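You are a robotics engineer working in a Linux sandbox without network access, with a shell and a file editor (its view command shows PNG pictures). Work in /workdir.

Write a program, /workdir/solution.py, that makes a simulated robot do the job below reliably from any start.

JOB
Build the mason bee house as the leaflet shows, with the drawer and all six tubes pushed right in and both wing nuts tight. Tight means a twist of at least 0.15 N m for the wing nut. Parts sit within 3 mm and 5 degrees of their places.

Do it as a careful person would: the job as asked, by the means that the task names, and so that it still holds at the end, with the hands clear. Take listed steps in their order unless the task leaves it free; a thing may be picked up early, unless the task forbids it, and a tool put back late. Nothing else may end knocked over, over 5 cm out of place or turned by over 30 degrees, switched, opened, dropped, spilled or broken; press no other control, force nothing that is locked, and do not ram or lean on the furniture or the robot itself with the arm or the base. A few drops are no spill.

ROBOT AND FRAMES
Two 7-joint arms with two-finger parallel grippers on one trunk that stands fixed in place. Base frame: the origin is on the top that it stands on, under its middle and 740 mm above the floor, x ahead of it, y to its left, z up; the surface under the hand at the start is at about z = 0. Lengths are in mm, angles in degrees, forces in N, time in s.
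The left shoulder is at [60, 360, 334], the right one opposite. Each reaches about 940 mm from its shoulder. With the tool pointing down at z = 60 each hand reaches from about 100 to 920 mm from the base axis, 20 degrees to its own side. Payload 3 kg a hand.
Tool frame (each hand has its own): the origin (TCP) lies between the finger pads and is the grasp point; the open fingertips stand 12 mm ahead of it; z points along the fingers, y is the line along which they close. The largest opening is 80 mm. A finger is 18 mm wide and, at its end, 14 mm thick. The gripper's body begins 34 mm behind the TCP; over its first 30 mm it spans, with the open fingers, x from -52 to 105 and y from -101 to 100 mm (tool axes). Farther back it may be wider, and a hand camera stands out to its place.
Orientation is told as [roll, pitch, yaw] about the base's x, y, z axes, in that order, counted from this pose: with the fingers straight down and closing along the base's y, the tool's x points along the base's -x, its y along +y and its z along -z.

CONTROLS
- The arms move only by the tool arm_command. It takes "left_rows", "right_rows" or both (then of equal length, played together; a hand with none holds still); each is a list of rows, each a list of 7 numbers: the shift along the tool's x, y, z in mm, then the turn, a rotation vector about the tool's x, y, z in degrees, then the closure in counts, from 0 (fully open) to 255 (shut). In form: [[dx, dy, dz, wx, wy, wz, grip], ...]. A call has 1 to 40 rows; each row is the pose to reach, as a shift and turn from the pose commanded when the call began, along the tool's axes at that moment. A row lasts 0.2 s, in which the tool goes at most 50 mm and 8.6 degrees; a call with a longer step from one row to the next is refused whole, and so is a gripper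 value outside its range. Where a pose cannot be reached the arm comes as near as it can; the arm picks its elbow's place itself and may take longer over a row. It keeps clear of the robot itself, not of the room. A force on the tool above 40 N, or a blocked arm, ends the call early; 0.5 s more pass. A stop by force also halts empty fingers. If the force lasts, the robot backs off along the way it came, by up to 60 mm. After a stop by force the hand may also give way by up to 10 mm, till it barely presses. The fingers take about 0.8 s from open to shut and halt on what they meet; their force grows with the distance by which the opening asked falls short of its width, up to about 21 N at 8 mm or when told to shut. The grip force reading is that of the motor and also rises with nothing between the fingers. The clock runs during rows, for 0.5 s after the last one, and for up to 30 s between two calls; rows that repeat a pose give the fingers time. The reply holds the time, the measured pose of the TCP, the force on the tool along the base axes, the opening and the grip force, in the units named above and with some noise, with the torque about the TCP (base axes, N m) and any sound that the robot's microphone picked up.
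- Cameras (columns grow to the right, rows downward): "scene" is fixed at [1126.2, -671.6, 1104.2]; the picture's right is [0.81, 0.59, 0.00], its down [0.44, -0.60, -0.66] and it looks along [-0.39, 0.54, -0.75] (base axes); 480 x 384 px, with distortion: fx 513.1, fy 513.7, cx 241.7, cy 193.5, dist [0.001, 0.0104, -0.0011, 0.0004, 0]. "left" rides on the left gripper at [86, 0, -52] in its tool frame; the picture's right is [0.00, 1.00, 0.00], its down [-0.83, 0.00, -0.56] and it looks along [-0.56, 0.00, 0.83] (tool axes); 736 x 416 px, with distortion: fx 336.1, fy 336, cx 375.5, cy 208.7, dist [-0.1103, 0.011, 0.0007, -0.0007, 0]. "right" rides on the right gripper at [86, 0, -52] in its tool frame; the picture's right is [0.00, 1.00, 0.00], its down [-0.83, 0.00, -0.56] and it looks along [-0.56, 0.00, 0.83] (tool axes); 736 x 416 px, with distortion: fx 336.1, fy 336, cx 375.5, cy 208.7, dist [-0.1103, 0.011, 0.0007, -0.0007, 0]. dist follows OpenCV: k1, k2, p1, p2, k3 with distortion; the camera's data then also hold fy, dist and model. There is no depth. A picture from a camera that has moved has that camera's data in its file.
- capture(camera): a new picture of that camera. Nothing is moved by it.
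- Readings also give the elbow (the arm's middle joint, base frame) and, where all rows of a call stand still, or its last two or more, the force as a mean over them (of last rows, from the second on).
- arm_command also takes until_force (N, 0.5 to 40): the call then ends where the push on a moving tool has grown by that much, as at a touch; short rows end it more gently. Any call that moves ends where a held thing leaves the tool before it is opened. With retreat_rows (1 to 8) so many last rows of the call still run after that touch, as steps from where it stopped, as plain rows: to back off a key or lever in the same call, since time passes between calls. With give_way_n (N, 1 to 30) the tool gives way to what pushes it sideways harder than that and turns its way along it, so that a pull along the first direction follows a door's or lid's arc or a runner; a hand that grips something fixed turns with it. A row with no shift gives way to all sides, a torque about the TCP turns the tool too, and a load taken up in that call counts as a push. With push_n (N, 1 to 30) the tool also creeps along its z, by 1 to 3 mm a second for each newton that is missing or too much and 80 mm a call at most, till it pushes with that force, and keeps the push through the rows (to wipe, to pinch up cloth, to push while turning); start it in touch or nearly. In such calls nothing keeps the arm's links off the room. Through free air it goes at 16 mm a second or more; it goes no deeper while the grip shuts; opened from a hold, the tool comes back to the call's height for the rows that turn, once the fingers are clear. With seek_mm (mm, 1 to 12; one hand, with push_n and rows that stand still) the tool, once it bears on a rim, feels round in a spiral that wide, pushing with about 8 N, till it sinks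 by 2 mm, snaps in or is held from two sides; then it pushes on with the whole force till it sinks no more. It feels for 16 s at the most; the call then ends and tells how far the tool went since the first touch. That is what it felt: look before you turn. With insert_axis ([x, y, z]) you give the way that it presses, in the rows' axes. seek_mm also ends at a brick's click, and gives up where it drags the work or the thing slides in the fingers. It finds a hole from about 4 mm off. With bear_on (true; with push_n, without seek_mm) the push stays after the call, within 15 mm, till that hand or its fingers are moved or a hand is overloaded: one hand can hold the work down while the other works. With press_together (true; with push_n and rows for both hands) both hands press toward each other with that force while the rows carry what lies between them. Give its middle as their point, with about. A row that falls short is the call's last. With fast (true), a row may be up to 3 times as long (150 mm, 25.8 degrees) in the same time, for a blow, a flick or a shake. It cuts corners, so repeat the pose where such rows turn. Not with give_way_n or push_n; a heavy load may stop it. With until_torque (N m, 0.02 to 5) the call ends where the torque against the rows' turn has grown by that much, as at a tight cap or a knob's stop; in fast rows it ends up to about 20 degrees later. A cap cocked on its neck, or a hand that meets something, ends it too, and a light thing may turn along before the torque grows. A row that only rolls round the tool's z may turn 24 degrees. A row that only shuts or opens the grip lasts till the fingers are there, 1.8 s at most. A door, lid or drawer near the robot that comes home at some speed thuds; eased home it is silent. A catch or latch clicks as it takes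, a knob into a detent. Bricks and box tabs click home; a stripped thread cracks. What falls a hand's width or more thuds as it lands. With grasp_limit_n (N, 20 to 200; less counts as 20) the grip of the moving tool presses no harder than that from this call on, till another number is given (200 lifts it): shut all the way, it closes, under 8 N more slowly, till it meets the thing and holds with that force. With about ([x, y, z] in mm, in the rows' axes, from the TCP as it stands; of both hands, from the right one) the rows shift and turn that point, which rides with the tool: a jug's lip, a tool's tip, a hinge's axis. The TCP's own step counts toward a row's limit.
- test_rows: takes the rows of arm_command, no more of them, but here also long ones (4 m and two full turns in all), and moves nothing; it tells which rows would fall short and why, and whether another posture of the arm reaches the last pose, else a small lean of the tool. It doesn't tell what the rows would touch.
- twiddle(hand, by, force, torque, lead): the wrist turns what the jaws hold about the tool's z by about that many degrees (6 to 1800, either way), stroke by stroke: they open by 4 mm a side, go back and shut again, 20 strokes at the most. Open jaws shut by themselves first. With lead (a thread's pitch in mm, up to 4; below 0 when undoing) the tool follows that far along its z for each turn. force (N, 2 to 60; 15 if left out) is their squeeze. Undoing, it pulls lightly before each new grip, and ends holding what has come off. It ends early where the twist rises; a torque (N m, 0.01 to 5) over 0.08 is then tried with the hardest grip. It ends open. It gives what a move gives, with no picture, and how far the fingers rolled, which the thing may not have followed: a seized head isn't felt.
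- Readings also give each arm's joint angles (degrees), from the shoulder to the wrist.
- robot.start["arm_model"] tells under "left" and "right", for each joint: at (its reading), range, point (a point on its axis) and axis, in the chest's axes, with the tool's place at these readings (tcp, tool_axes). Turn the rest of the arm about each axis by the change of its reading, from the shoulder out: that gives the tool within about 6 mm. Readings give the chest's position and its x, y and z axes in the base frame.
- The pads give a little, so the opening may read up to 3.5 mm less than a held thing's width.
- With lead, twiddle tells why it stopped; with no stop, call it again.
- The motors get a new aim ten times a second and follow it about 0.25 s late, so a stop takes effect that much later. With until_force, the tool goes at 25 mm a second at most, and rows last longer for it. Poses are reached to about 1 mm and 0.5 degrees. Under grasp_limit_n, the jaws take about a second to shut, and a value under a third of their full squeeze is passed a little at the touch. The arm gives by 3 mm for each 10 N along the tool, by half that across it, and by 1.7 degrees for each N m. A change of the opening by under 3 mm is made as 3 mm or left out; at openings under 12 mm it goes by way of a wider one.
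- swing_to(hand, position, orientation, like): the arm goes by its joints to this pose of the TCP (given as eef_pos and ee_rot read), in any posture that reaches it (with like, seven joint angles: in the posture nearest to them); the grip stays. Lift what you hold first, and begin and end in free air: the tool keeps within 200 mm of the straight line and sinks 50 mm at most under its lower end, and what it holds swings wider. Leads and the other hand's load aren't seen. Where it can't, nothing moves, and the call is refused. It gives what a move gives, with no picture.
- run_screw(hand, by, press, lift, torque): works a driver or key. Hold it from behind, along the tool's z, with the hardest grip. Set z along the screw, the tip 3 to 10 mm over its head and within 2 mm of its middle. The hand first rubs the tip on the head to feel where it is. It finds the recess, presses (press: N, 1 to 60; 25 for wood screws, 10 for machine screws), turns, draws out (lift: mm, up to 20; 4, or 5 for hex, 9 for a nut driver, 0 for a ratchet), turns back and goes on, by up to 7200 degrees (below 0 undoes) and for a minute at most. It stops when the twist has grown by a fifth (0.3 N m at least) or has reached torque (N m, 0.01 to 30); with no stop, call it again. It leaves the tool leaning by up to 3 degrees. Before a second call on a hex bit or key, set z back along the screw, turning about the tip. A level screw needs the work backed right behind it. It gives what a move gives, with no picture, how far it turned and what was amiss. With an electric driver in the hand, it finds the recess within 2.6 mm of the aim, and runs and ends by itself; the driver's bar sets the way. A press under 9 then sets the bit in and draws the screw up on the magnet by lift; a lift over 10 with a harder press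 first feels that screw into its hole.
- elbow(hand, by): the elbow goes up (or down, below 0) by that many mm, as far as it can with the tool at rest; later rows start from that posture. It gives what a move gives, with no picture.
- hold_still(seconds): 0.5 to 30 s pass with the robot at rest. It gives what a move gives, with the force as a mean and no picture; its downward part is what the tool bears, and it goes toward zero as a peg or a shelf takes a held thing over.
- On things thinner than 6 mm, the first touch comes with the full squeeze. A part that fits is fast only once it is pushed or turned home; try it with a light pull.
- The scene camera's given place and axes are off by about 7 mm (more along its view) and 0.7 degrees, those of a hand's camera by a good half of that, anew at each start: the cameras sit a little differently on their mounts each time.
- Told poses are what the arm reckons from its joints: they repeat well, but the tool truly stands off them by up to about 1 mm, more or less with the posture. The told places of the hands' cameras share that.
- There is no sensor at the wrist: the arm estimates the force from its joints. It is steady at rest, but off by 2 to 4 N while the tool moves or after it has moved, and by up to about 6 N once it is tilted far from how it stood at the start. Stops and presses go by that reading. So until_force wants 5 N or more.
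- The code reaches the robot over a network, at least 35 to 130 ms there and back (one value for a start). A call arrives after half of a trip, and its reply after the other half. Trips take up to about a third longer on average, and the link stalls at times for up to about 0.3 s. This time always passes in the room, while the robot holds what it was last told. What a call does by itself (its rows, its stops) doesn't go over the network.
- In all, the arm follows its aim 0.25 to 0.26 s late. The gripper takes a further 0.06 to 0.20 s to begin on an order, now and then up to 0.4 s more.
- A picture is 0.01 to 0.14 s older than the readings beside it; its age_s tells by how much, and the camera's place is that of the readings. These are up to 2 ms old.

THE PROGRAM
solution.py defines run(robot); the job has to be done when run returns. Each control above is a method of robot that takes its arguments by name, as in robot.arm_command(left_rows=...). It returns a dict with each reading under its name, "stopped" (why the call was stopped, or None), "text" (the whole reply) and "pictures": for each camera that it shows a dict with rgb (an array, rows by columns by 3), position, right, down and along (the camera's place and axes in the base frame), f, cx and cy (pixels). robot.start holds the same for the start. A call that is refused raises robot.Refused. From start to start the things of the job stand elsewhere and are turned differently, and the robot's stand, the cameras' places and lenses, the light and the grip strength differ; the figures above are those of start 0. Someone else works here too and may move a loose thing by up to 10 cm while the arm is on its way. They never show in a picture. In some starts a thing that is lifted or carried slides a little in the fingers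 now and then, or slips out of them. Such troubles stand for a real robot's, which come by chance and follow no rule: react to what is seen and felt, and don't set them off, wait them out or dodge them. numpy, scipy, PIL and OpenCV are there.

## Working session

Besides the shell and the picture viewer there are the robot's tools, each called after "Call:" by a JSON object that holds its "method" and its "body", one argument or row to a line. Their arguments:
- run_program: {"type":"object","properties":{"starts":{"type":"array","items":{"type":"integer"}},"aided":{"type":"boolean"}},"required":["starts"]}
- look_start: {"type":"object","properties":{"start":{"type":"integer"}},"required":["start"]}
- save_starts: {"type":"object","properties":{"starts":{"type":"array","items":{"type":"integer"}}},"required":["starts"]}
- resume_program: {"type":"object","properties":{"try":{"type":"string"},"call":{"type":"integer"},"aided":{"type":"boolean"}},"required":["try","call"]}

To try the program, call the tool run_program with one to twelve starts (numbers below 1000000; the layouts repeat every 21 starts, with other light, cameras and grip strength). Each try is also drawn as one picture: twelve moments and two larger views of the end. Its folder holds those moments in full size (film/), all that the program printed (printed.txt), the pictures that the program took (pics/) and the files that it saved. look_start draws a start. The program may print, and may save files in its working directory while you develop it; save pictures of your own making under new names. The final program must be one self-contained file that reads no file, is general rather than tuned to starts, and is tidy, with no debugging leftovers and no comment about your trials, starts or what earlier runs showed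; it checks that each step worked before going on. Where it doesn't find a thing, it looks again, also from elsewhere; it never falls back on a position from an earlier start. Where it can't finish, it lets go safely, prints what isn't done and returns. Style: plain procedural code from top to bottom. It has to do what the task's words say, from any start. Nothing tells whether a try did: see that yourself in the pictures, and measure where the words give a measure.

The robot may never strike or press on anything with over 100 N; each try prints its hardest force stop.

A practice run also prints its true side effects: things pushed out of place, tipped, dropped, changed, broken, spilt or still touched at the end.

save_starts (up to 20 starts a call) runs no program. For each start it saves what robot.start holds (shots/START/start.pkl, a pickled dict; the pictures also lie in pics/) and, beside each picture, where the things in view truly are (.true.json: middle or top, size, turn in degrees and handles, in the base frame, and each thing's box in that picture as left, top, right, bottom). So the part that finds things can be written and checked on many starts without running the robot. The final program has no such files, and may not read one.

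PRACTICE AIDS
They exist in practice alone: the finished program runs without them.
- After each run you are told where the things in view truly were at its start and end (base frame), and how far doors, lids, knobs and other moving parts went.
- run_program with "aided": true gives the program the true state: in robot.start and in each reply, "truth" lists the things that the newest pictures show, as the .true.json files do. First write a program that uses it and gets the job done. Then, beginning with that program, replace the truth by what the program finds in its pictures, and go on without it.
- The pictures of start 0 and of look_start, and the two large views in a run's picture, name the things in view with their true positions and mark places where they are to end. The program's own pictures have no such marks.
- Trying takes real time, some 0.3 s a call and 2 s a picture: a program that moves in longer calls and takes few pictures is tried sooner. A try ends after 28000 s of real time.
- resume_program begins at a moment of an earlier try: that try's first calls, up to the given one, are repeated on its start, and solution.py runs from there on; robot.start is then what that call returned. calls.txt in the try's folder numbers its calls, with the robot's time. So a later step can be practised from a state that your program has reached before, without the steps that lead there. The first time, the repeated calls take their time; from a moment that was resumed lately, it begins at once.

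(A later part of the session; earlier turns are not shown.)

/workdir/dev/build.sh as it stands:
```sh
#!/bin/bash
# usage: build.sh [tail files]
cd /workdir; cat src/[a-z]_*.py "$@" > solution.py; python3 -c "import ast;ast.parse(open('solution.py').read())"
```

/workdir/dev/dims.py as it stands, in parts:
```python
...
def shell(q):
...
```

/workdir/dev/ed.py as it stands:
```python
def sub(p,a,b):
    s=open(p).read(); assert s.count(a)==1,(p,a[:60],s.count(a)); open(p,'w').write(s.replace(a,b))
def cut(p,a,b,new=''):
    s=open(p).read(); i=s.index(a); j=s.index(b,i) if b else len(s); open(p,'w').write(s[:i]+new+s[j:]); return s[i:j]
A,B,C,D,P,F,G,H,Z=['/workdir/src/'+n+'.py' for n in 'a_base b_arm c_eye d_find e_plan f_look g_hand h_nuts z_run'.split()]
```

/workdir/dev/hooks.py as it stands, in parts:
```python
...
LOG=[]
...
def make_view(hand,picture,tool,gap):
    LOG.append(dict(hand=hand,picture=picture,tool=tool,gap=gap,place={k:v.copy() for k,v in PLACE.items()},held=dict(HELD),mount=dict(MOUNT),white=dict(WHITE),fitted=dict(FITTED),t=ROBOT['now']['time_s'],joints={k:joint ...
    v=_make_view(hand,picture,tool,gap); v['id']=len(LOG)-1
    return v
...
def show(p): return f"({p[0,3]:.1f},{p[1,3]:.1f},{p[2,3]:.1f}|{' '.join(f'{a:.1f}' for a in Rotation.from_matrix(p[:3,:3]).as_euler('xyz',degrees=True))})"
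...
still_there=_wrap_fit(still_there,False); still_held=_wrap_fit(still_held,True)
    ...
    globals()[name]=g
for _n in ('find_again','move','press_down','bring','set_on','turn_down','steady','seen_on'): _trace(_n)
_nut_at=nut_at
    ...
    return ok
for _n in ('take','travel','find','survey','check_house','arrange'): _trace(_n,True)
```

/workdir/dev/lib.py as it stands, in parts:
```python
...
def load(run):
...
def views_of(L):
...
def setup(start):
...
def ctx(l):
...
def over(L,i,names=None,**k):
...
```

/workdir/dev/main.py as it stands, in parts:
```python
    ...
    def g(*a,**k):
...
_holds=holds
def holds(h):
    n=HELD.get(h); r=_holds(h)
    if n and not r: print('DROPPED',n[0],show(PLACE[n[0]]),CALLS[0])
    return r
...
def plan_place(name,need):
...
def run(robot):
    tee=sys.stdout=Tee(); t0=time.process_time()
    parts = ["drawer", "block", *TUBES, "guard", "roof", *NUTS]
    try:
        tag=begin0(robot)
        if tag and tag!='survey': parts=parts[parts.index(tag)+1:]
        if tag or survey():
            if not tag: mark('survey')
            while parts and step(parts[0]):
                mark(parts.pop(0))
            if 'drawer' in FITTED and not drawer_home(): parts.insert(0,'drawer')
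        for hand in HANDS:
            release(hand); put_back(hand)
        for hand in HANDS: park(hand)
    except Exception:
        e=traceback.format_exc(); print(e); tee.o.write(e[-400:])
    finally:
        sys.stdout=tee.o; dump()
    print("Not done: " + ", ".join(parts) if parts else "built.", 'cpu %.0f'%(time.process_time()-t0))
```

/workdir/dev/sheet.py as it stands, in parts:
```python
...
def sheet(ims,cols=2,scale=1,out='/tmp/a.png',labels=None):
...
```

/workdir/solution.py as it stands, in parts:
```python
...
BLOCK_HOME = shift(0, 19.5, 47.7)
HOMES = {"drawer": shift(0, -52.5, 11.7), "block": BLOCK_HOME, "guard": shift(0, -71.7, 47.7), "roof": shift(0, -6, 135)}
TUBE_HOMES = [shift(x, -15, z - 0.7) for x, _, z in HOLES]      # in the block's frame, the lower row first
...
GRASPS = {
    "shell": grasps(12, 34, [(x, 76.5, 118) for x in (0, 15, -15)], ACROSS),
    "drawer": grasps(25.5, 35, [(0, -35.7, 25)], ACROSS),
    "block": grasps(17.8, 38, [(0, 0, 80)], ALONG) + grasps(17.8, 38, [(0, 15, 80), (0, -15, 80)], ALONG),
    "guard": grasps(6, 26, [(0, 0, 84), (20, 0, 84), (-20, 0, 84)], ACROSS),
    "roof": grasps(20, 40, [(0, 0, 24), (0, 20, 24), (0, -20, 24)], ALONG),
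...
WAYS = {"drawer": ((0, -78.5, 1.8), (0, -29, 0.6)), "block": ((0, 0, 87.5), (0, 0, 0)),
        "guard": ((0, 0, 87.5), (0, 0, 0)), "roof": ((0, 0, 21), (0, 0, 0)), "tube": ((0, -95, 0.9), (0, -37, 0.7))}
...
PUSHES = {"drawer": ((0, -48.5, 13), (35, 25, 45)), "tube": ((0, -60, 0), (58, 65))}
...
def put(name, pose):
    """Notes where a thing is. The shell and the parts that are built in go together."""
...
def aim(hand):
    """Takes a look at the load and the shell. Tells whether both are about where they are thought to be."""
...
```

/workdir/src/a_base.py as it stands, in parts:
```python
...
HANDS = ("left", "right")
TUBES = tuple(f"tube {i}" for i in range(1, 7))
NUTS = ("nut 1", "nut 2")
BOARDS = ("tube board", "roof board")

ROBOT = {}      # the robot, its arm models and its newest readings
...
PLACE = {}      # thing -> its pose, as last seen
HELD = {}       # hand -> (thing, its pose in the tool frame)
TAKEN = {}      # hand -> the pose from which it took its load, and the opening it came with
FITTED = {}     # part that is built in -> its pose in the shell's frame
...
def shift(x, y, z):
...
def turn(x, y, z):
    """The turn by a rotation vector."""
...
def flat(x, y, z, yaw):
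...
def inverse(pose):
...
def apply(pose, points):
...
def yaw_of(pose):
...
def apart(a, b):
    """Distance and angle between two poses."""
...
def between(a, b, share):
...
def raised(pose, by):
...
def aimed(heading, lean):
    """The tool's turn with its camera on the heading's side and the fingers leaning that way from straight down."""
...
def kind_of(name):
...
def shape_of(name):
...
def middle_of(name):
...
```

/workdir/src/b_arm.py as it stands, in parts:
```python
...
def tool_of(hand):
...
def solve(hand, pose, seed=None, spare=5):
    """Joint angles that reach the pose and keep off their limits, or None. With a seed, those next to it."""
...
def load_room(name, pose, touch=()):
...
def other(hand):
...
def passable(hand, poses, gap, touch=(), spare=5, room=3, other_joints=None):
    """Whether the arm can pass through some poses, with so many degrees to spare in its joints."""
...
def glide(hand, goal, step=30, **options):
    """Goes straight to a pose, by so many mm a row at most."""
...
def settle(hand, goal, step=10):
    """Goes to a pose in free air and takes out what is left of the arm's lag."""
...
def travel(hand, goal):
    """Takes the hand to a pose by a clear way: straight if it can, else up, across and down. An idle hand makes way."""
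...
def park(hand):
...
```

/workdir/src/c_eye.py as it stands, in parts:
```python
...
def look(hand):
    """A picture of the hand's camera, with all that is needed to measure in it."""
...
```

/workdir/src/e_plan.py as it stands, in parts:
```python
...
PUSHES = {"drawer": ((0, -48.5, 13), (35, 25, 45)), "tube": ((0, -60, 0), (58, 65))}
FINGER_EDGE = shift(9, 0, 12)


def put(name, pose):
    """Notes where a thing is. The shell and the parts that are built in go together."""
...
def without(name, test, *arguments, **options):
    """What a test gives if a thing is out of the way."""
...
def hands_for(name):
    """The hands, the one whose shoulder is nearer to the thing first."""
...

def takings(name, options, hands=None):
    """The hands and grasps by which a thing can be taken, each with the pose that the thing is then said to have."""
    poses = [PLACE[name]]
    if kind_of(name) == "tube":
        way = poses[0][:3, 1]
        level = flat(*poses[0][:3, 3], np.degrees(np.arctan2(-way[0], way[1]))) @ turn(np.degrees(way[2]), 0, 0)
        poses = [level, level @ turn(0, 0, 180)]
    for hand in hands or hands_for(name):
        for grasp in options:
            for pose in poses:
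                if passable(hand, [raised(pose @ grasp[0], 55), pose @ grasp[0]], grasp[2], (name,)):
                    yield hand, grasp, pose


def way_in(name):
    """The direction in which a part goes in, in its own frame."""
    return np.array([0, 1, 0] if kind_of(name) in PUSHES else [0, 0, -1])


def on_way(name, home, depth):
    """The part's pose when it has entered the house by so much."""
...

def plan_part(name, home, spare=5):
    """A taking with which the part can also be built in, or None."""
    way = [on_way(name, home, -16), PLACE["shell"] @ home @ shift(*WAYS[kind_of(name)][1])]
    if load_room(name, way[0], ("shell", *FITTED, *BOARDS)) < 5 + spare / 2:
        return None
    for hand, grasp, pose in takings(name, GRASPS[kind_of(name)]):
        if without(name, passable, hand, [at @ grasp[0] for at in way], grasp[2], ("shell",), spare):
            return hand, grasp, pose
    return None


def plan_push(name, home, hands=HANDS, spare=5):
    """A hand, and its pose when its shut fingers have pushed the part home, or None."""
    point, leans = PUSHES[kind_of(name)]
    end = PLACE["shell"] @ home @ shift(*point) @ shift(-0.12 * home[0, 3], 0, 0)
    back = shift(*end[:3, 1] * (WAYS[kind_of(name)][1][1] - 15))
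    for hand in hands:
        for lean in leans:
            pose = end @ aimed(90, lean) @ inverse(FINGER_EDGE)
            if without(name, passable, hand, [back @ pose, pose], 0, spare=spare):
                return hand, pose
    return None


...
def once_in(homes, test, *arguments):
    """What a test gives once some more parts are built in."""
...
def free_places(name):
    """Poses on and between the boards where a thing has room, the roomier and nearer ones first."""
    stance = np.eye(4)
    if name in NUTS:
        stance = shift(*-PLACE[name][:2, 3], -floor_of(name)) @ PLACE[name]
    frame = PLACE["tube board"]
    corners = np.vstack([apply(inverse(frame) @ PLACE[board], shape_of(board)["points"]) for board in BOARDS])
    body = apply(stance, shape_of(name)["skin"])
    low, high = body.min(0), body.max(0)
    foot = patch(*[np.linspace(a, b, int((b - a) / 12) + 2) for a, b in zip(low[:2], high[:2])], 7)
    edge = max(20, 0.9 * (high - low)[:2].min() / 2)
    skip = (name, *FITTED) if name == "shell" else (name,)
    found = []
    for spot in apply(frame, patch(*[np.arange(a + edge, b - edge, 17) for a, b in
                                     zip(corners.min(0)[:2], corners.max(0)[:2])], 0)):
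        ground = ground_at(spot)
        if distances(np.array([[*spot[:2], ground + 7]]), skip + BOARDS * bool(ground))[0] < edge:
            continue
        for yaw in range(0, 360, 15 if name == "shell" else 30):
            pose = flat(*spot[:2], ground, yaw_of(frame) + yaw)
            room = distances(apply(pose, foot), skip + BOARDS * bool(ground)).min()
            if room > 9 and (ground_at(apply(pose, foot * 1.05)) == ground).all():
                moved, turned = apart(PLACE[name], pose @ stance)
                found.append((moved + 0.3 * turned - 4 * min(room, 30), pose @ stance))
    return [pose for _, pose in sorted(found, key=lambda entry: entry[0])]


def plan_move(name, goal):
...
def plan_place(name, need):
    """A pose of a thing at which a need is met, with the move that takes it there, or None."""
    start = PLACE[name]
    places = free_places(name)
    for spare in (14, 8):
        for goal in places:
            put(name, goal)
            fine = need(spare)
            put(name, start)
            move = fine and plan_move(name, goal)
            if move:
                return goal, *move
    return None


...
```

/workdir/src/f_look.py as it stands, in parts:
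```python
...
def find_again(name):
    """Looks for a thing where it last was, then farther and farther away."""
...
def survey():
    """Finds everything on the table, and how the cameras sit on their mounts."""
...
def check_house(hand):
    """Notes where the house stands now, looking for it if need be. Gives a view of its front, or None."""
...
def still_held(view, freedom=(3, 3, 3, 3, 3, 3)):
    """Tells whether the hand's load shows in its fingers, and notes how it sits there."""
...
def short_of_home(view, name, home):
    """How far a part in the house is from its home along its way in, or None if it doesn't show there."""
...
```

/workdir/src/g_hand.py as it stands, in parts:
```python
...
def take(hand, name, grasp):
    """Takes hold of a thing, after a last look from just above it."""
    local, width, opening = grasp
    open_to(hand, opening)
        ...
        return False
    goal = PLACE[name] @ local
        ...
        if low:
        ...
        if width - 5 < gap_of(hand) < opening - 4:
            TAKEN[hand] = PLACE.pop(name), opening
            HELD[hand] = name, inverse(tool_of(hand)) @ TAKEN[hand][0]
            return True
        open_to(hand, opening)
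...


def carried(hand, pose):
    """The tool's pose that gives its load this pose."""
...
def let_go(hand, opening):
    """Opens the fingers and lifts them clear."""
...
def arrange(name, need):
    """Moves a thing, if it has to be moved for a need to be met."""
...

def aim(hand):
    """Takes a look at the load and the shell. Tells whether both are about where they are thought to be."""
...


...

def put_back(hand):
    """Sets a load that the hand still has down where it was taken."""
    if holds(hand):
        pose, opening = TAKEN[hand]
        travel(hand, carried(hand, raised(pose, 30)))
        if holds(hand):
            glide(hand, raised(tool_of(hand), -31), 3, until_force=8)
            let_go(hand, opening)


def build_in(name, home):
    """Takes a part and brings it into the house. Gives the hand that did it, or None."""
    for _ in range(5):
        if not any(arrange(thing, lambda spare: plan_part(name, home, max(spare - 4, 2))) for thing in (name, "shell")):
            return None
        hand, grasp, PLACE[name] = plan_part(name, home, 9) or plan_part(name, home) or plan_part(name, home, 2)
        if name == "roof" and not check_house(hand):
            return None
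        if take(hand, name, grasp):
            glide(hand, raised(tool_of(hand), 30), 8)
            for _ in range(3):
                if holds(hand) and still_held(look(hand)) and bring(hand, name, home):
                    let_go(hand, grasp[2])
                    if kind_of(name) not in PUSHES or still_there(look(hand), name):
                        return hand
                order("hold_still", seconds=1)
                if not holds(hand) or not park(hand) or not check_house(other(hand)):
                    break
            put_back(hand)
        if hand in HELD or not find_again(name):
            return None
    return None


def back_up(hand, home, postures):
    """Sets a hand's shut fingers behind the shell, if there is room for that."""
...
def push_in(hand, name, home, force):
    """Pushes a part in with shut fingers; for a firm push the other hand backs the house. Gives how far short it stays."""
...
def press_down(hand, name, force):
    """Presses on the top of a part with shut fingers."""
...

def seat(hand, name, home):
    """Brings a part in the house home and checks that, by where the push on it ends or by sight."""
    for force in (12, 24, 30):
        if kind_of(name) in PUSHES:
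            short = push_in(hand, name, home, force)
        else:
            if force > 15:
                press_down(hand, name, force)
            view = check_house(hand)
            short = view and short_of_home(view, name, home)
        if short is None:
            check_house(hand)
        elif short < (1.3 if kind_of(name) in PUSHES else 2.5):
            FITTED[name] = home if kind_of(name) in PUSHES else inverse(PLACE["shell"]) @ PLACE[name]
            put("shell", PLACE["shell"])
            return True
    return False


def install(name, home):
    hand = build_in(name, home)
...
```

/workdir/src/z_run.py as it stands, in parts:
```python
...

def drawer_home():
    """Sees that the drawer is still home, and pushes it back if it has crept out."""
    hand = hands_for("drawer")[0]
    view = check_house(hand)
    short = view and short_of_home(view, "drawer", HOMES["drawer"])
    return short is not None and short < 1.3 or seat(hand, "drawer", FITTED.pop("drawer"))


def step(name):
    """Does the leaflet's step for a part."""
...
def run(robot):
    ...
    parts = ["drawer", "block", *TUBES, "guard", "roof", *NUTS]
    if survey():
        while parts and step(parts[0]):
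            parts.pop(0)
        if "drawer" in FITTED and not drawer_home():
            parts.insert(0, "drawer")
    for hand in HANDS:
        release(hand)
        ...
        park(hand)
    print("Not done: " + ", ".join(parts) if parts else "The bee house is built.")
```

```bash
cd /workdir && cat > /tmp/e2.py <<'EOF'
exec(open('/workdir/dev/ed.py').read())
cut(P,"def takings(","def way_in(",'''def takings(name, options, hands=None):
    """The hands and grasps by which a thing can be taken, each with the pose that the thing is then said to have."""
    for hand in hands or hands_for(name):
        poses = [PLACE[name]]
        if name in TUBES:
            way = poses[0][:3, 1] * np.sign(poses[0][:3, 1] @ (ROBOT[hand]["points"][0] - poses[0][:3, 3]))
            level = flat(*poses[0][:3, 3], np.degrees(np.arctan2(-way[0], way[1]))) @ turn(np.degrees(way[2]), 0, 0)
            poses = [level, level @ turn(0, 0, 180)]
        for pose in poses:
            for grasp in options:
                if passable(hand, [raised(pose @ grasp[0], 55), pose @ grasp[0]], grasp[2], (name,)):
                    yield hand, grasp, pose


''')
cut(P,"def plan_part(","def plan_push(",'''def way_of(name, home):
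    """The part's poses clear of the house and where it is let go."""
    return on_way(name, home, -40 if name in TUBES else -16), PLACE["shell"] @ home @ shift(*WAYS[kind_of(name)][1])


def plan_part(name, home, spare=5):
    """A taking with which the part can also be built in, or None."""
    way = way_of(name, home)
    if load_room(name, way[0], ("shell", *FITTED, *BOARDS)) < 5 + spare / 2:
        return None
    for hand, grasp, pose in takings(name, GRASPS[kind_of(name)]):
        if without(name, passable, hand, [at @ grasp[0] for at in way], grasp[2], ("shell",), spare):
            return hand, grasp, pose
    return None


''')
sub(A,"TAKEN = {}      # hand -> the pose from which it took its load, and the opening it came with","TAKEN = {}      # hand -> its pose when it took its load, and the opening it came with")
sub(G,"""            TAKEN[hand] = PLACE.pop(name), opening
            HELD[hand] = name, inverse(tool_of(hand)) @ TAKEN[hand][0]
""","""            TAKEN[hand] = tool_of(hand), opening
            HELD[hand] = name, inverse(tool_of(hand)) @ PLACE.pop(name)
""")
cut(G,"def aim(","def holds(",'''def aim(hand, slack):
    """Takes a look at the load and the shell. Tells whether both show, and the load has slid by less than the slack."""
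    name, before = HELD[hand]
    view = look(hand)
    if not still_held(view) or name != "roof" and not still_there(view, "shell"):
        return False
    points = shape_of(name)["skin"]
    return np.linalg.norm(apply(before, points) - apply(HELD[hand][1], points), axis=1).max() < slack


def line_up(hand, name, home):
    """Takes the load to the start of its way in, after a look from above that. Tells whether it can go on."""
    if not (travel(hand, carried(hand, raised(way_of(name, home)[0], 22))) and holds(hand) and aim(hand, np.inf)):
        return False
    tools = [carried(hand, pose) for pose in way_of(name, home)]
    return passable(hand, tools, TAKEN[hand][1], ("shell",), 1, 1) and glide(hand, tools[0], 8)


def depth_of(hand, home):
    """How far the hand's load has entered the house."""
    name, grasp = HELD[hand]
    return (inverse(on_way(name, home, 0)) @ tool_of(hand) @ grasp)[:3, 3] @ way_in(name)


def enter(hand, name, home, nudge):
    """Takes the load along its way into the house. Tells whether it got to where it is let go."""
    if not (settle(hand, carried(hand, on_way(name, home, -5) @ nudge)) and aim(hand, 7)
            and settle(hand, carried(hand, on_way(name, home, -4) @ nudge))
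            and glide(hand, carried(hand, on_way(name, home, 8) @ nudge), 1.6, until_force=7)
            and aim(hand, 7) and depth_of(hand, home) > 5):
        return False
    end = carried(hand, way_of(name, home)[1] @ between(np.eye(4), nudge, 0.5))
    glide(hand, end, 5, until_force=12)
    return apart(tool_of(hand), end)[0] < 16


def bring(hand, name, home):
    """Brings the load into the house, trying a little aside where it doesn't enter."""
    way = way_in(name)
    for x, y in ((0, 0), (0, 0), (0, 1), (0, -1), (1, 0), (-1, 0)):
        if not line_up(hand, name, home):
            break
        if enter(hand, name, home, shift(*(np.cross((1, 0, 0), way) * y + (x, 0, 0)) * (1.4 if way[1] else 0.8))):
            return True
        back = max(depth_of(hand, home), -10) + (40 if name in TUBES else 16)
        glide(hand, shift(*-back * on_way(name, home, 0)[:3, :3] @ way) @ tool_of(hand), 6)
        if not holds(hand):
            break
    return False


''')
cut(G,"def put_back(","def back_up(",'''def put_back(hand):
    """Sets a load that the hand still has down where it was taken."""
    if holds(hand):
        tool, opening = TAKEN[hand]
        if not travel(hand, raised(tool, 45)) and park(hand):
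            travel(hand, raised(tool, 45))
        if holds(hand):
            glide(hand, raised(tool_of(hand), tool[2, 3] - tool_of(hand)[2, 3]), 3, until_force=8)
            let_go(hand, opening)


def build_in(name, home):
    """Takes a part and brings it into the house. Gives the hand that did it, or None."""
    for _ in range(5):
        if not any(arrange(thing, lambda spare: plan_part(name, home, max(spare - 4, 2))) for thing in (name, "shell")):
            return None
        hand, grasp, PLACE[name] = plan_part(name, home, 9) or plan_part(name, home) or plan_part(name, home, 2)
        if name == "roof" and not check_house(hand):
            return None
        if take(hand, name, grasp):
            glide(hand, raised(tool_of(hand), 30), 8)
            for again in (True, False):
                if holds(hand) and still_held(look(hand)) and bring(hand, name, home):
                    let_go(hand, grasp[2])
                    if kind_of(name) not in PUSHES or still_there(look(hand), name):
                        return hand
                if not (again and holds(hand) and park(hand) and check_house(other(hand))):
                    break
            put_back(hand)
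        if hand in HELD or not find_again(name):
            return None
    return None


''')
cut(G,"def seat(","def install(",'''def seat(hand, name, home):
    """Brings a part in the house home and checks that, by where the push on it ends or by sight."""
    for force in (12, 24, 30):
        if kind_of(name) in PUSHES:
            short = push_in(hand, name, home, force)
        else:
            if force > 15:
                press_down(hand, name, force)
            view = look(hand) if name == "roof" else check_house(hand)
            short = view and short_of_home(view, name, home)
        if short is None:
            check_house(hand)
        elif short < SLACK[kind_of(name)]:
            FITTED[name] = inverse(PLACE["shell"]) @ PLACE[name] if name == "block" else home
            put("shell", PLACE["shell"])
            return True
    return False


''')
sub(P,"FINGER_EDGE = shift(9, 0, 12)\n","""FINGER_EDGE = shift(9, 0, 12)
# kind -> how far from home a part's farthest corner may seem to be
SLACK = {"drawer": 1.5, "tube": 1.3, "block": 2.5, "guard": 2.8, "roof": 5.5}
""")
cut(Z,"def drawer_home(","def step(",'''def review(names):
    """Sees that pushed-in parts are still home, and pushes back those that have crept out."""
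    hand = hands_for("drawer")[0]
    view = check_house(hand)
    shorts = {name: view and short_of_home(view, name, FITTED[name]) for name in names}
    return all(short is not None and short < 1.8 or seat(hand, name, FITTED.pop(name)) for name, short in shorts.items())


''')
sub(Z,'''    if name in NUTS:
        return screw_on''','''    if name == "guard" and not review(("drawer", *TUBES)):
        return False
    if name in NUTS:
        return screw_on''')
sub(Z,'''        if "drawer" in FITTED and not drawer_home():
            parts.insert(0, "drawer")
''','')
sub(Z,'''    parts = ["drawer", "block", *TUBES, "guard", "roof", *NUTS]
    if survey():
        while parts and step(parts[0]):
            parts.pop(0)
''','''    if survey():
        for name in PARTS:
            if not step(name):
                break
''')
sub(Z,'''    print("Not done: " + ", ".join(parts) if parts else "The bee house is built.")''','''    missing = [name for name in PARTS if name not in FITTED]
    print("Not done: " + ", ".join(missing) if missing else "The bee house is built.")''')
sub(A,'BOARDS = (','PARTS = ("drawer", "block", *TUBES, "guard", "roof", *NUTS)\nBOARDS = (')
M='/workdir/dev/main.py'
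sub(M,"""            if 'drawer' in FITTED and not drawer_home(): parts.insert(0,'drawer')
""","")
K='/workdir/dev/hooks.py'
sub(K,"    LOG.append(dict(hand=hand,picture=picture,","    LOG.append(dict(hand=hand,picture={k:v for k,v in picture.items() if k!='rgb'},png=cv2.imencode('.png',picture['rgb'])[1],")
sub(K,"('find_again','move','press_down','bring','set_on','turn_down','steady','seen_on')","('find_again','move','press_down','enter','set_on','turn_down','steady','seen_on','put_back')")
sub(K,"('take','travel','find','survey','check_house','arrange')","('take','travel','find','survey','check_house','arrange','line_up','bring','review')")
EOF
python3 /tmp/e2.py; cat > /tmp/t1.py <<'EOF'
exec(open('/workdir/dev/lib.py').read())
for run,i in (('038_start47',87),('038_start47',97),('038_start46',75),('038_start31',None),('038_start44',None)):
    L=load(run); i=i or len(L)-1; ctx(L[i]); v=views_of([L[i]])[0]
    print(run,i,still_there(v,'shell'),show(inverse(PLACE['shell'])@v['tool']),[(n,(lambda s:s if s is None else round(s,1))(short_of_home(v,n,FITTED[n]))) for n in ('drawer',*TUBES) if n in FITTED])
L=load('038_start47')
for i in (94,95,96):
    ctx(L[i]); v=views_of([L[i]])[0]; still_there(v,'shell'); print(short_of_home(v,'roof',HOMES['roof']),show(inverse(PLACE['shell'])@PLACE['roof']))
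sheet([over(L,i) for i in (87,94,97,93)],2)
EOF
python3 /tmp/t1.py
```

```text
038_start47 87 True (-2.0,-190.1,168.2|-179.7 -57.8 89.4) [('drawer', np.float64(0.6)), ('tube 1', np.float64(15.3)), ('tube 2', np.float64(15.4)), ('tube 3', np.float64(6.3)), ('tube 4', np.float64(12.3)), ('tube 5', np.float64(16.2)), ('tube 6', np.float64(0.6))]
038_start47 97 True (0.8,-189.4,169.6|179.4 -58.1 91.0) [('drawer', np.float64(0.7)), ('tube 1', np.float64(3.9)), ('tube 2', np.float64(14.5)), ('tube 3', np.float64(14.2)), ('tube 4', np.float64(22.4)), ('tube 5', np.float64(30.6)), ('tube 6', np.float64(22.7))]
038_start46 75 True (0.1,-189.5,168.7|-180.0 -58.0 89.7) [('drawer', np.float64(0.6)), ('tube 1', np.float64(3.9)), ('tube 2', np.float64(-2.7)), ('tube 3', np.float64(5.0))]
038_start31 162 True (-0.2,-189.2,169.1|-179.9 -58.1 90.1) [('drawer', np.float64(0.8)), ('tube 1', np.float64(13.9)), ('tube 2', np.float64(2.9)), ('tube 3', np.float64(6.0)), ('tube 4', np.float64(23.5)), ('tube 5', None), ('tube 6', np.float64(23.5))]
038_start44 175 True (-0.5,-189.6,169.2|-179.6 -57.4 89.6) [('drawer', np.float64(0.3)), ('tube 1', np.float64(13.1)), ('tube 2', np.float64(13.7)), ('tube 3', np.float64(7.7)), ('tube 4', np.float64(31.0)), ('tube 5', np.float64(31.2)), ('tube 6', np.float64(31.4))]
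2.042852250384709 (-0.5,-5.3,137.3|-0.0 0.4 0.6)
3.2692890115077002 (-0.2,-4.8,137.9|-0.3 0.6 0.7)
3.2858791469195077 (-0.1,-5.1,137.7|-0.4 0.5 0.5)
```

```bash
cd /workdir && cat > /tmp/e3.py <<'EOF'
exec(open('/workdir/dev/ed.py').read())
cut(Z,"def review(","def step(",'''def drawer_home():
    """Sees that the drawer is still home, and pushes it back if it has crept out."""
    hand = hands_for("drawer")[0]
    view = check_house(hand)
    short = view and short_of_home(view, "drawer", HOMES["drawer"])
    return short is not None and short < 1.5 or seat(hand, "drawer", FITTED.pop("drawer"))


''')
sub(Z,'not review(("drawer", *TUBES))','not drawer_home()')
sub('/workdir/dev/hooks.py',"'review'","'drawer_home'")
EOF
python3 /tmp/e3.py; (timeout 550 python3 dev/o_plan.py 0 1 2 3 4 5 6 7 8 9 10 > /tmp/p1.txt &  timeout 550 python3 dev/o_plan.py 11 12 13 14 15 16 17 18 19 20 > /tmp/p2.txt; wait); cat /tmp/p1.txt /tmp/p2.txt
```

```text
0 (527,12,-100) | shell draw (552,10,-105) l 7 2s | shell rest (552,10,-15) l 7 4s
1 (542,73,-100) | shell rest (616,60,-15) l 7 27s
2 (483,-67,94) | shell rest (468,-90,75) r 7 6s
3 (476,63,79) | shell rest (480,60,15) l 7 3s
4 (522,69,96) | shell rest (518,60,15) l 7 2s
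5 (468,43,-105) | shell draw (530,60,-105) l 7 3s | shell rest (530,60,-15) l 7 4s
6 (499,-98,98) | shell rest (492,-90,165) r 7 4s
7 (469,-31,84) | shell rest (470,-24,-0) r 16 3s
8 (504,-30,-73) | shell rest (496,-40,-15) r 7 4s
9 (479,-21,77) | shell rest (484,-24,-0) r 30 3s
10 (478,-36,93) | shell rest (484,-24,15) r 7 19s
11 (526,54,-24) | drawer <lam (639,274,-90) l 7 1s | shell draw (548,60,-75) l 7 2s | shell rest (548,60,-15) l 7 3s
12 (475,60,90) | shell rest (462,76,-0) l 16 9s
13 (519,51,84) | shell rest (514,60,15) l 30 3s
14 (492,62,-154) | shell draw (484,60,105) l 7 2s | shell rest (484,60,-165) l 7 2s
15 (467,-57,7) | shell draw (462,-58,90) r 16 2s | shell rest (462,-58,-0) r 16 4s
16 (514,-22,84) | shell rest (480,-24,15) r 7 33s
17 (520,59,-158) | shell draw (518,60,-105) l 7 1s | shell rest (518,60,-15) l 7 4s
18 (417,-22,43)
19 (477,-46,14) | shell draw (484,-40,75) r 7 1s | shell rest (484,-40,15) r 7 3s
20 (523,-35,94) | shell rest (514,-40,15) r 7 4s
```

```bash
cd /workdir && cat dev/o_why.py; cat > /tmp/t2.py <<'EOF'
exec(open('/workdir/dev/lib.py').read())
import collections
def why(spare):
    end = PLACE["shell"] @ BLOCK_HOME @ shift(0, -75, 18) @ aimed(90, 58)
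    if solve(hands_for(TUBES[5])[0], end, spare=spare) is None: return 'pre'
    done = {"drawer": HOMES["drawer"]}
    for name, home in [("block", BLOCK_HOME), (TUBES[0], BLOCK_HOME @ TUBE_HOMES[0]),(TUBES[5], BLOCK_HOME @ TUBE_HOMES[2]), ("guard", HOMES["guard"]), ("roof", HOMES["roof"])]:
        if not once_in(done, goes_in, name, home, spare):
            p=once_in(done,plan_part,name,home,spare)
            if p is None: return name+' part'
            return name+(' push' if once_in(done,plan_push,name,home,HANDS,spare) is None else ' back')
        if name == "roof" and not once_in(done, nuts_in_reach, spare): return 'nuts'
        done[name] = home
    return 'OK' if once_in(done, studs_in_reach, spare // 2) else 'studs'
for s in map(int,sys.argv[1:]):
    setup(s); PLACE['stand']=PLACE['guard']; FITTED['drawer']=HOMES['drawer']; put('shell',PLACE['shell'])
    start=PLACE['shell']; pl=[p for p in free_places('shell') if abs(yaw_of(p))<31]
    print(s,len(pl),[ (n,np.round(middle_of(n))[:2].tolist()) for n in NUTS if n in PLACE])
    for p in pl[:8]:
        put('shell',p); print('  ',f"({p[0,3]:.0f},{p[1,3]:.0f},{yaw_of(p):.0f})",why(14),'|',why(8)); put('shell',start)
EOF
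(timeout 500 python3 /tmp/t2.py 2 6 14 > /tmp/p1.txt & timeout 500 python3 /tmp/t2.py 1 10 16 > /tmp/p2.txt; wait); cat /tmp/p1.txt /tmp/p2.txt
```

```text
exec(open('/workdir/dev/lib.py').read())
from collections import Counter
def why(spare):
    end = PLACE["shell"] @ BLOCK_HOME @ shift(0, -75, 18) @ aimed(90, 58)
    if solve(hands_for(TUBES[5])[0], end, spare=spare) is None: return 'solve'
    done = {"drawer": HOMES["drawer"]}
    for name, home in [("block", BLOCK_HOME), (TUBES[0], BLOCK_HOME @ TUBE_HOMES[0]),
                       (TUBES[5], BLOCK_HOME @ TUBE_HOMES[2]), ("guard", HOMES["guard"]), ("roof", HOMES["roof"])]:
        if not once_in(done, plan_part, name, home, spare): return name+' part'
        if name in TUBES and not once_in(done, plan_push, name, home, HANDS, spare): return name+' push'
        if not once_in(done, goes_in, name, home, spare): return name+' back'
        if name == "roof" and not once_in(done, nuts_in_reach, spare): return 'nuts'
        done[name] = home
    return 'ok' if once_in(done, studs_in_reach, spare // 2) else 'studs'
for s in map(int,sys.argv[1:]):
    setup(s); PLACE['stand']=PLACE['guard']; FITTED['drawer']=HOMES['drawer']; put('shell',PLACE['shell']); S=PLACE['shell']
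    G=free_places('shell'); print(s,len(G),{n:show(PLACE[n]) for n in NUTS+('leaflet','block')})
    for spare in (14,8):
        c=Counter(); ok=[]
        for g in G:
            put('shell',g); w=why(spare); c[w]+=1
            if w in('ok','nuts','studs') or 'back' in w: ok.append(f"{w[-4:]}({g[0,3]:.0f},{g[1,3]:.0f},{yaw_of(g):.0f})")
        print(spare,dict(c),ok[:14])
    put('shell',S)
2 143 [('nut 1', [487.0, -240.0]), ('nut 2', [386.0, -234.0])]
   (484,-74,-0) OK | OK
   (468,-74,-0) OK | OK
   (484,-90,15) OK | OK
   (502,-74,-0) OK | OK
   (484,-90,-0) OK | OK
   (468,-90,15) OK | OK
   (502,-90,15) OK | OK
   (484,-90,-15) OK | OK
6 175 [('nut 1', [509.0, -224.0]), ('nut 2', [384.0, -248.0])]
   (492,-90,15) OK | OK
   (509,-90,15) OK | OK
   (492,-90,-0) OK | OK
   (509,-90,-0) OK | OK
   (492,-90,-15) OK | OK
   (509,-90,-15) OK | OK
   (475,-90,15) OK | OK
   (475,-90,-0) OK | OK
14 133 [('nut 1', [516.0, -78.0])]
   (502,60,-15) OK | OK
   (484,60,-0) OK | OK
   (502,60,-0) OK | OK
   (484,60,15) OK | OK
   (502,60,15) OK | OK
   (484,76,-0) OK | OK
   (502,76,-0) OK | OK
   (484,60,-15) OK | OK
1 82 [('nut 1', [508.0, -59.0])]
   (548,60,-15) nuts | OK
   (548,76,-0) block part | block part
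   (530,76,-0) block part | block part
   (564,60,-15) nuts | OK
   (530,60,-15) nuts | OK
   (564,76,-0) block part | block part
   (514,76,-0) block part | block part
   (582,60,-15) nuts | OK
10 83 [('nut 1', [550.0, -142.0]), ('nut 2', [406.0, -196.0])]
   (468,-40,15) nuts | nuts
   (468,-24,-0) nuts | OK
   (484,-24,-0) nuts | nuts
   (484,-40,15) nuts | nuts
   (484,-40,30) tube 1 back | tube 1 back
   (502,-24,-0) nuts | nuts
   (468,-40,30) tube 1 back | tube 1 back
   (518,-24,-0) nuts | nuts
16 82 [('nut 1', [550.0, -144.0]), ('nut 2', [407.0, -201.0])]
   (514,-24,-0) nuts | OK
   (530,-24,-0) nuts | OK
   (496,-24,-0) nuts | OK
   (496,-40,30) tube 1 back | tube 1 back
   (514,-24,15) nuts | nuts
   (462,-24,-0) nuts | OK
   (496,-24,15) nuts | OK
   (446,-40,15) nuts | nuts
```

```bash
cd /workdir && cat > /tmp/e4.py <<'EOF'
exec(open('/workdir/dev/ed.py').read())
sub(P,'''                moved, turned = apart(PLACE[name], pose @ stance)
''','''                moved, turned = apart(PLACE[name], pose @ stance)
                if name == "shell" and FITTED:
                    x, y, _ = apply(inverse(pose), frame[:3, 3])
                    turned = 4 * abs(np.degrees(np.arctan2(x, -y)))
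''')
sub(P,'''    """Poses on and between the boards where a thing has room, the roomier and nearer ones first."""''','''    """Poses on and between the boards where a thing has room, the roomier and nearer ones first.

    Once the drawer is in, the shell had best face the tubes.
    """''')
sub(P,'''    for spare in (14, 8):
        for goal in places:
''','''    for spare, goals in ((14, places[:80]), (8, places)):
        for goal in goals:
''')
EOF
python3 /tmp/e4.py; (timeout 550 python3 dev/o_plan.py 0 1 2 3 4 5 6 7 8 9 10 > /tmp/p1.txt &  timeout 550 python3 dev/o_plan.py 11 12 13 14 15 16 17 18 19 20 > /tmp/p2.txt; wait); cat /tmp/p1.txt /tmp/p2.txt
```

```text
0 (527,12,-100) | shell draw (552,10,-105) l 7 2s | shell rest (552,10,-0) l 7 3s
1 (542,73,-100) | shell rest (616,60,-15) l 7 11s
2 (483,-67,94) | shell rest (484,-74,-0) r 30 5s
3 (476,63,79) | shell rest (480,60,15) l 7 3s
4 (522,69,96) | shell rest (518,76,-0) l 7 3s
5 (468,43,-105) | shell draw (530,60,-105) l 7 4s | shell rest (530,60,-0) l 7 3s
6 (499,-98,98) | shell rest (492,-90,15) r 7 4s
7 (469,-31,84) | shell rest (470,-24,-0) r 16 3s
8 (504,-30,-73) | shell rest (496,-40,15) r 7 3s
9 (479,-21,77) | shell rest (484,-24,-0) r 30 3s
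10 (478,-36,93) | shell rest (484,-24,15) r 7 11s
11 (526,54,-24) | drawer <lam (639,274,-90) l 7 1s | shell draw (548,60,-75) l 7 2s | shell rest (548,60,-0) l 7 3s
12 (475,60,90) | shell rest (462,76,-0) l 16 8s
13 (519,51,84) | shell rest (530,60,-0) l 30 3s
14 (492,62,-154) | shell draw (484,60,105) l 7 2s | shell rest (484,60,15) l 7 2s
15 (467,-57,7) | shell draw (462,-58,90) r 16 2s | shell rest (462,-40,15) r 7 4s
16 (514,-22,84) | shell rest (480,-24,15) r 7 13s
17 (520,59,-158) | shell draw (518,60,-105) l 7 1s | shell rest (518,60,-0) l 7 3s
18 (417,-22,43)
19 (477,-46,14) | shell draw (484,-40,75) r 7 2s | shell rest (484,-40,15) r 7 3s
20 (523,-35,94) | shell rest (530,-40,-0) r 7 3s
```

```bash
cd /workdir && dev/build.sh dev/hooks.py dev/main.py && cat > dev/rep.sh <<'EOF'
#!/bin/bash
# usage: rep.sh run  -> one-line-per-event summary
for d in /workdir/runs/$1_start*; do echo "== $(basename $d) $(tail -n 1 $d/printed.txt)"; grep -n "Traceback\|Error\|plan_place.*None\|STOP\|False\|DROP\|LOST\|NONE\|put_back" $d/full.txt | grep -v "roll \|put_back(left) -> False c[0-9]*$\|put_back(right) -> False c[0-9]*$" | cut -c1-${2:-110} | head -n ${3:-14}; grep -h "leant\|thud\|crack" $d/moves.txt | sed 's/\[.*g[0-9.]* //' | cut -c1-140 | head -n 4; done
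EOF
chmod +x dev/rep.sh
```

```text
(no output)
```

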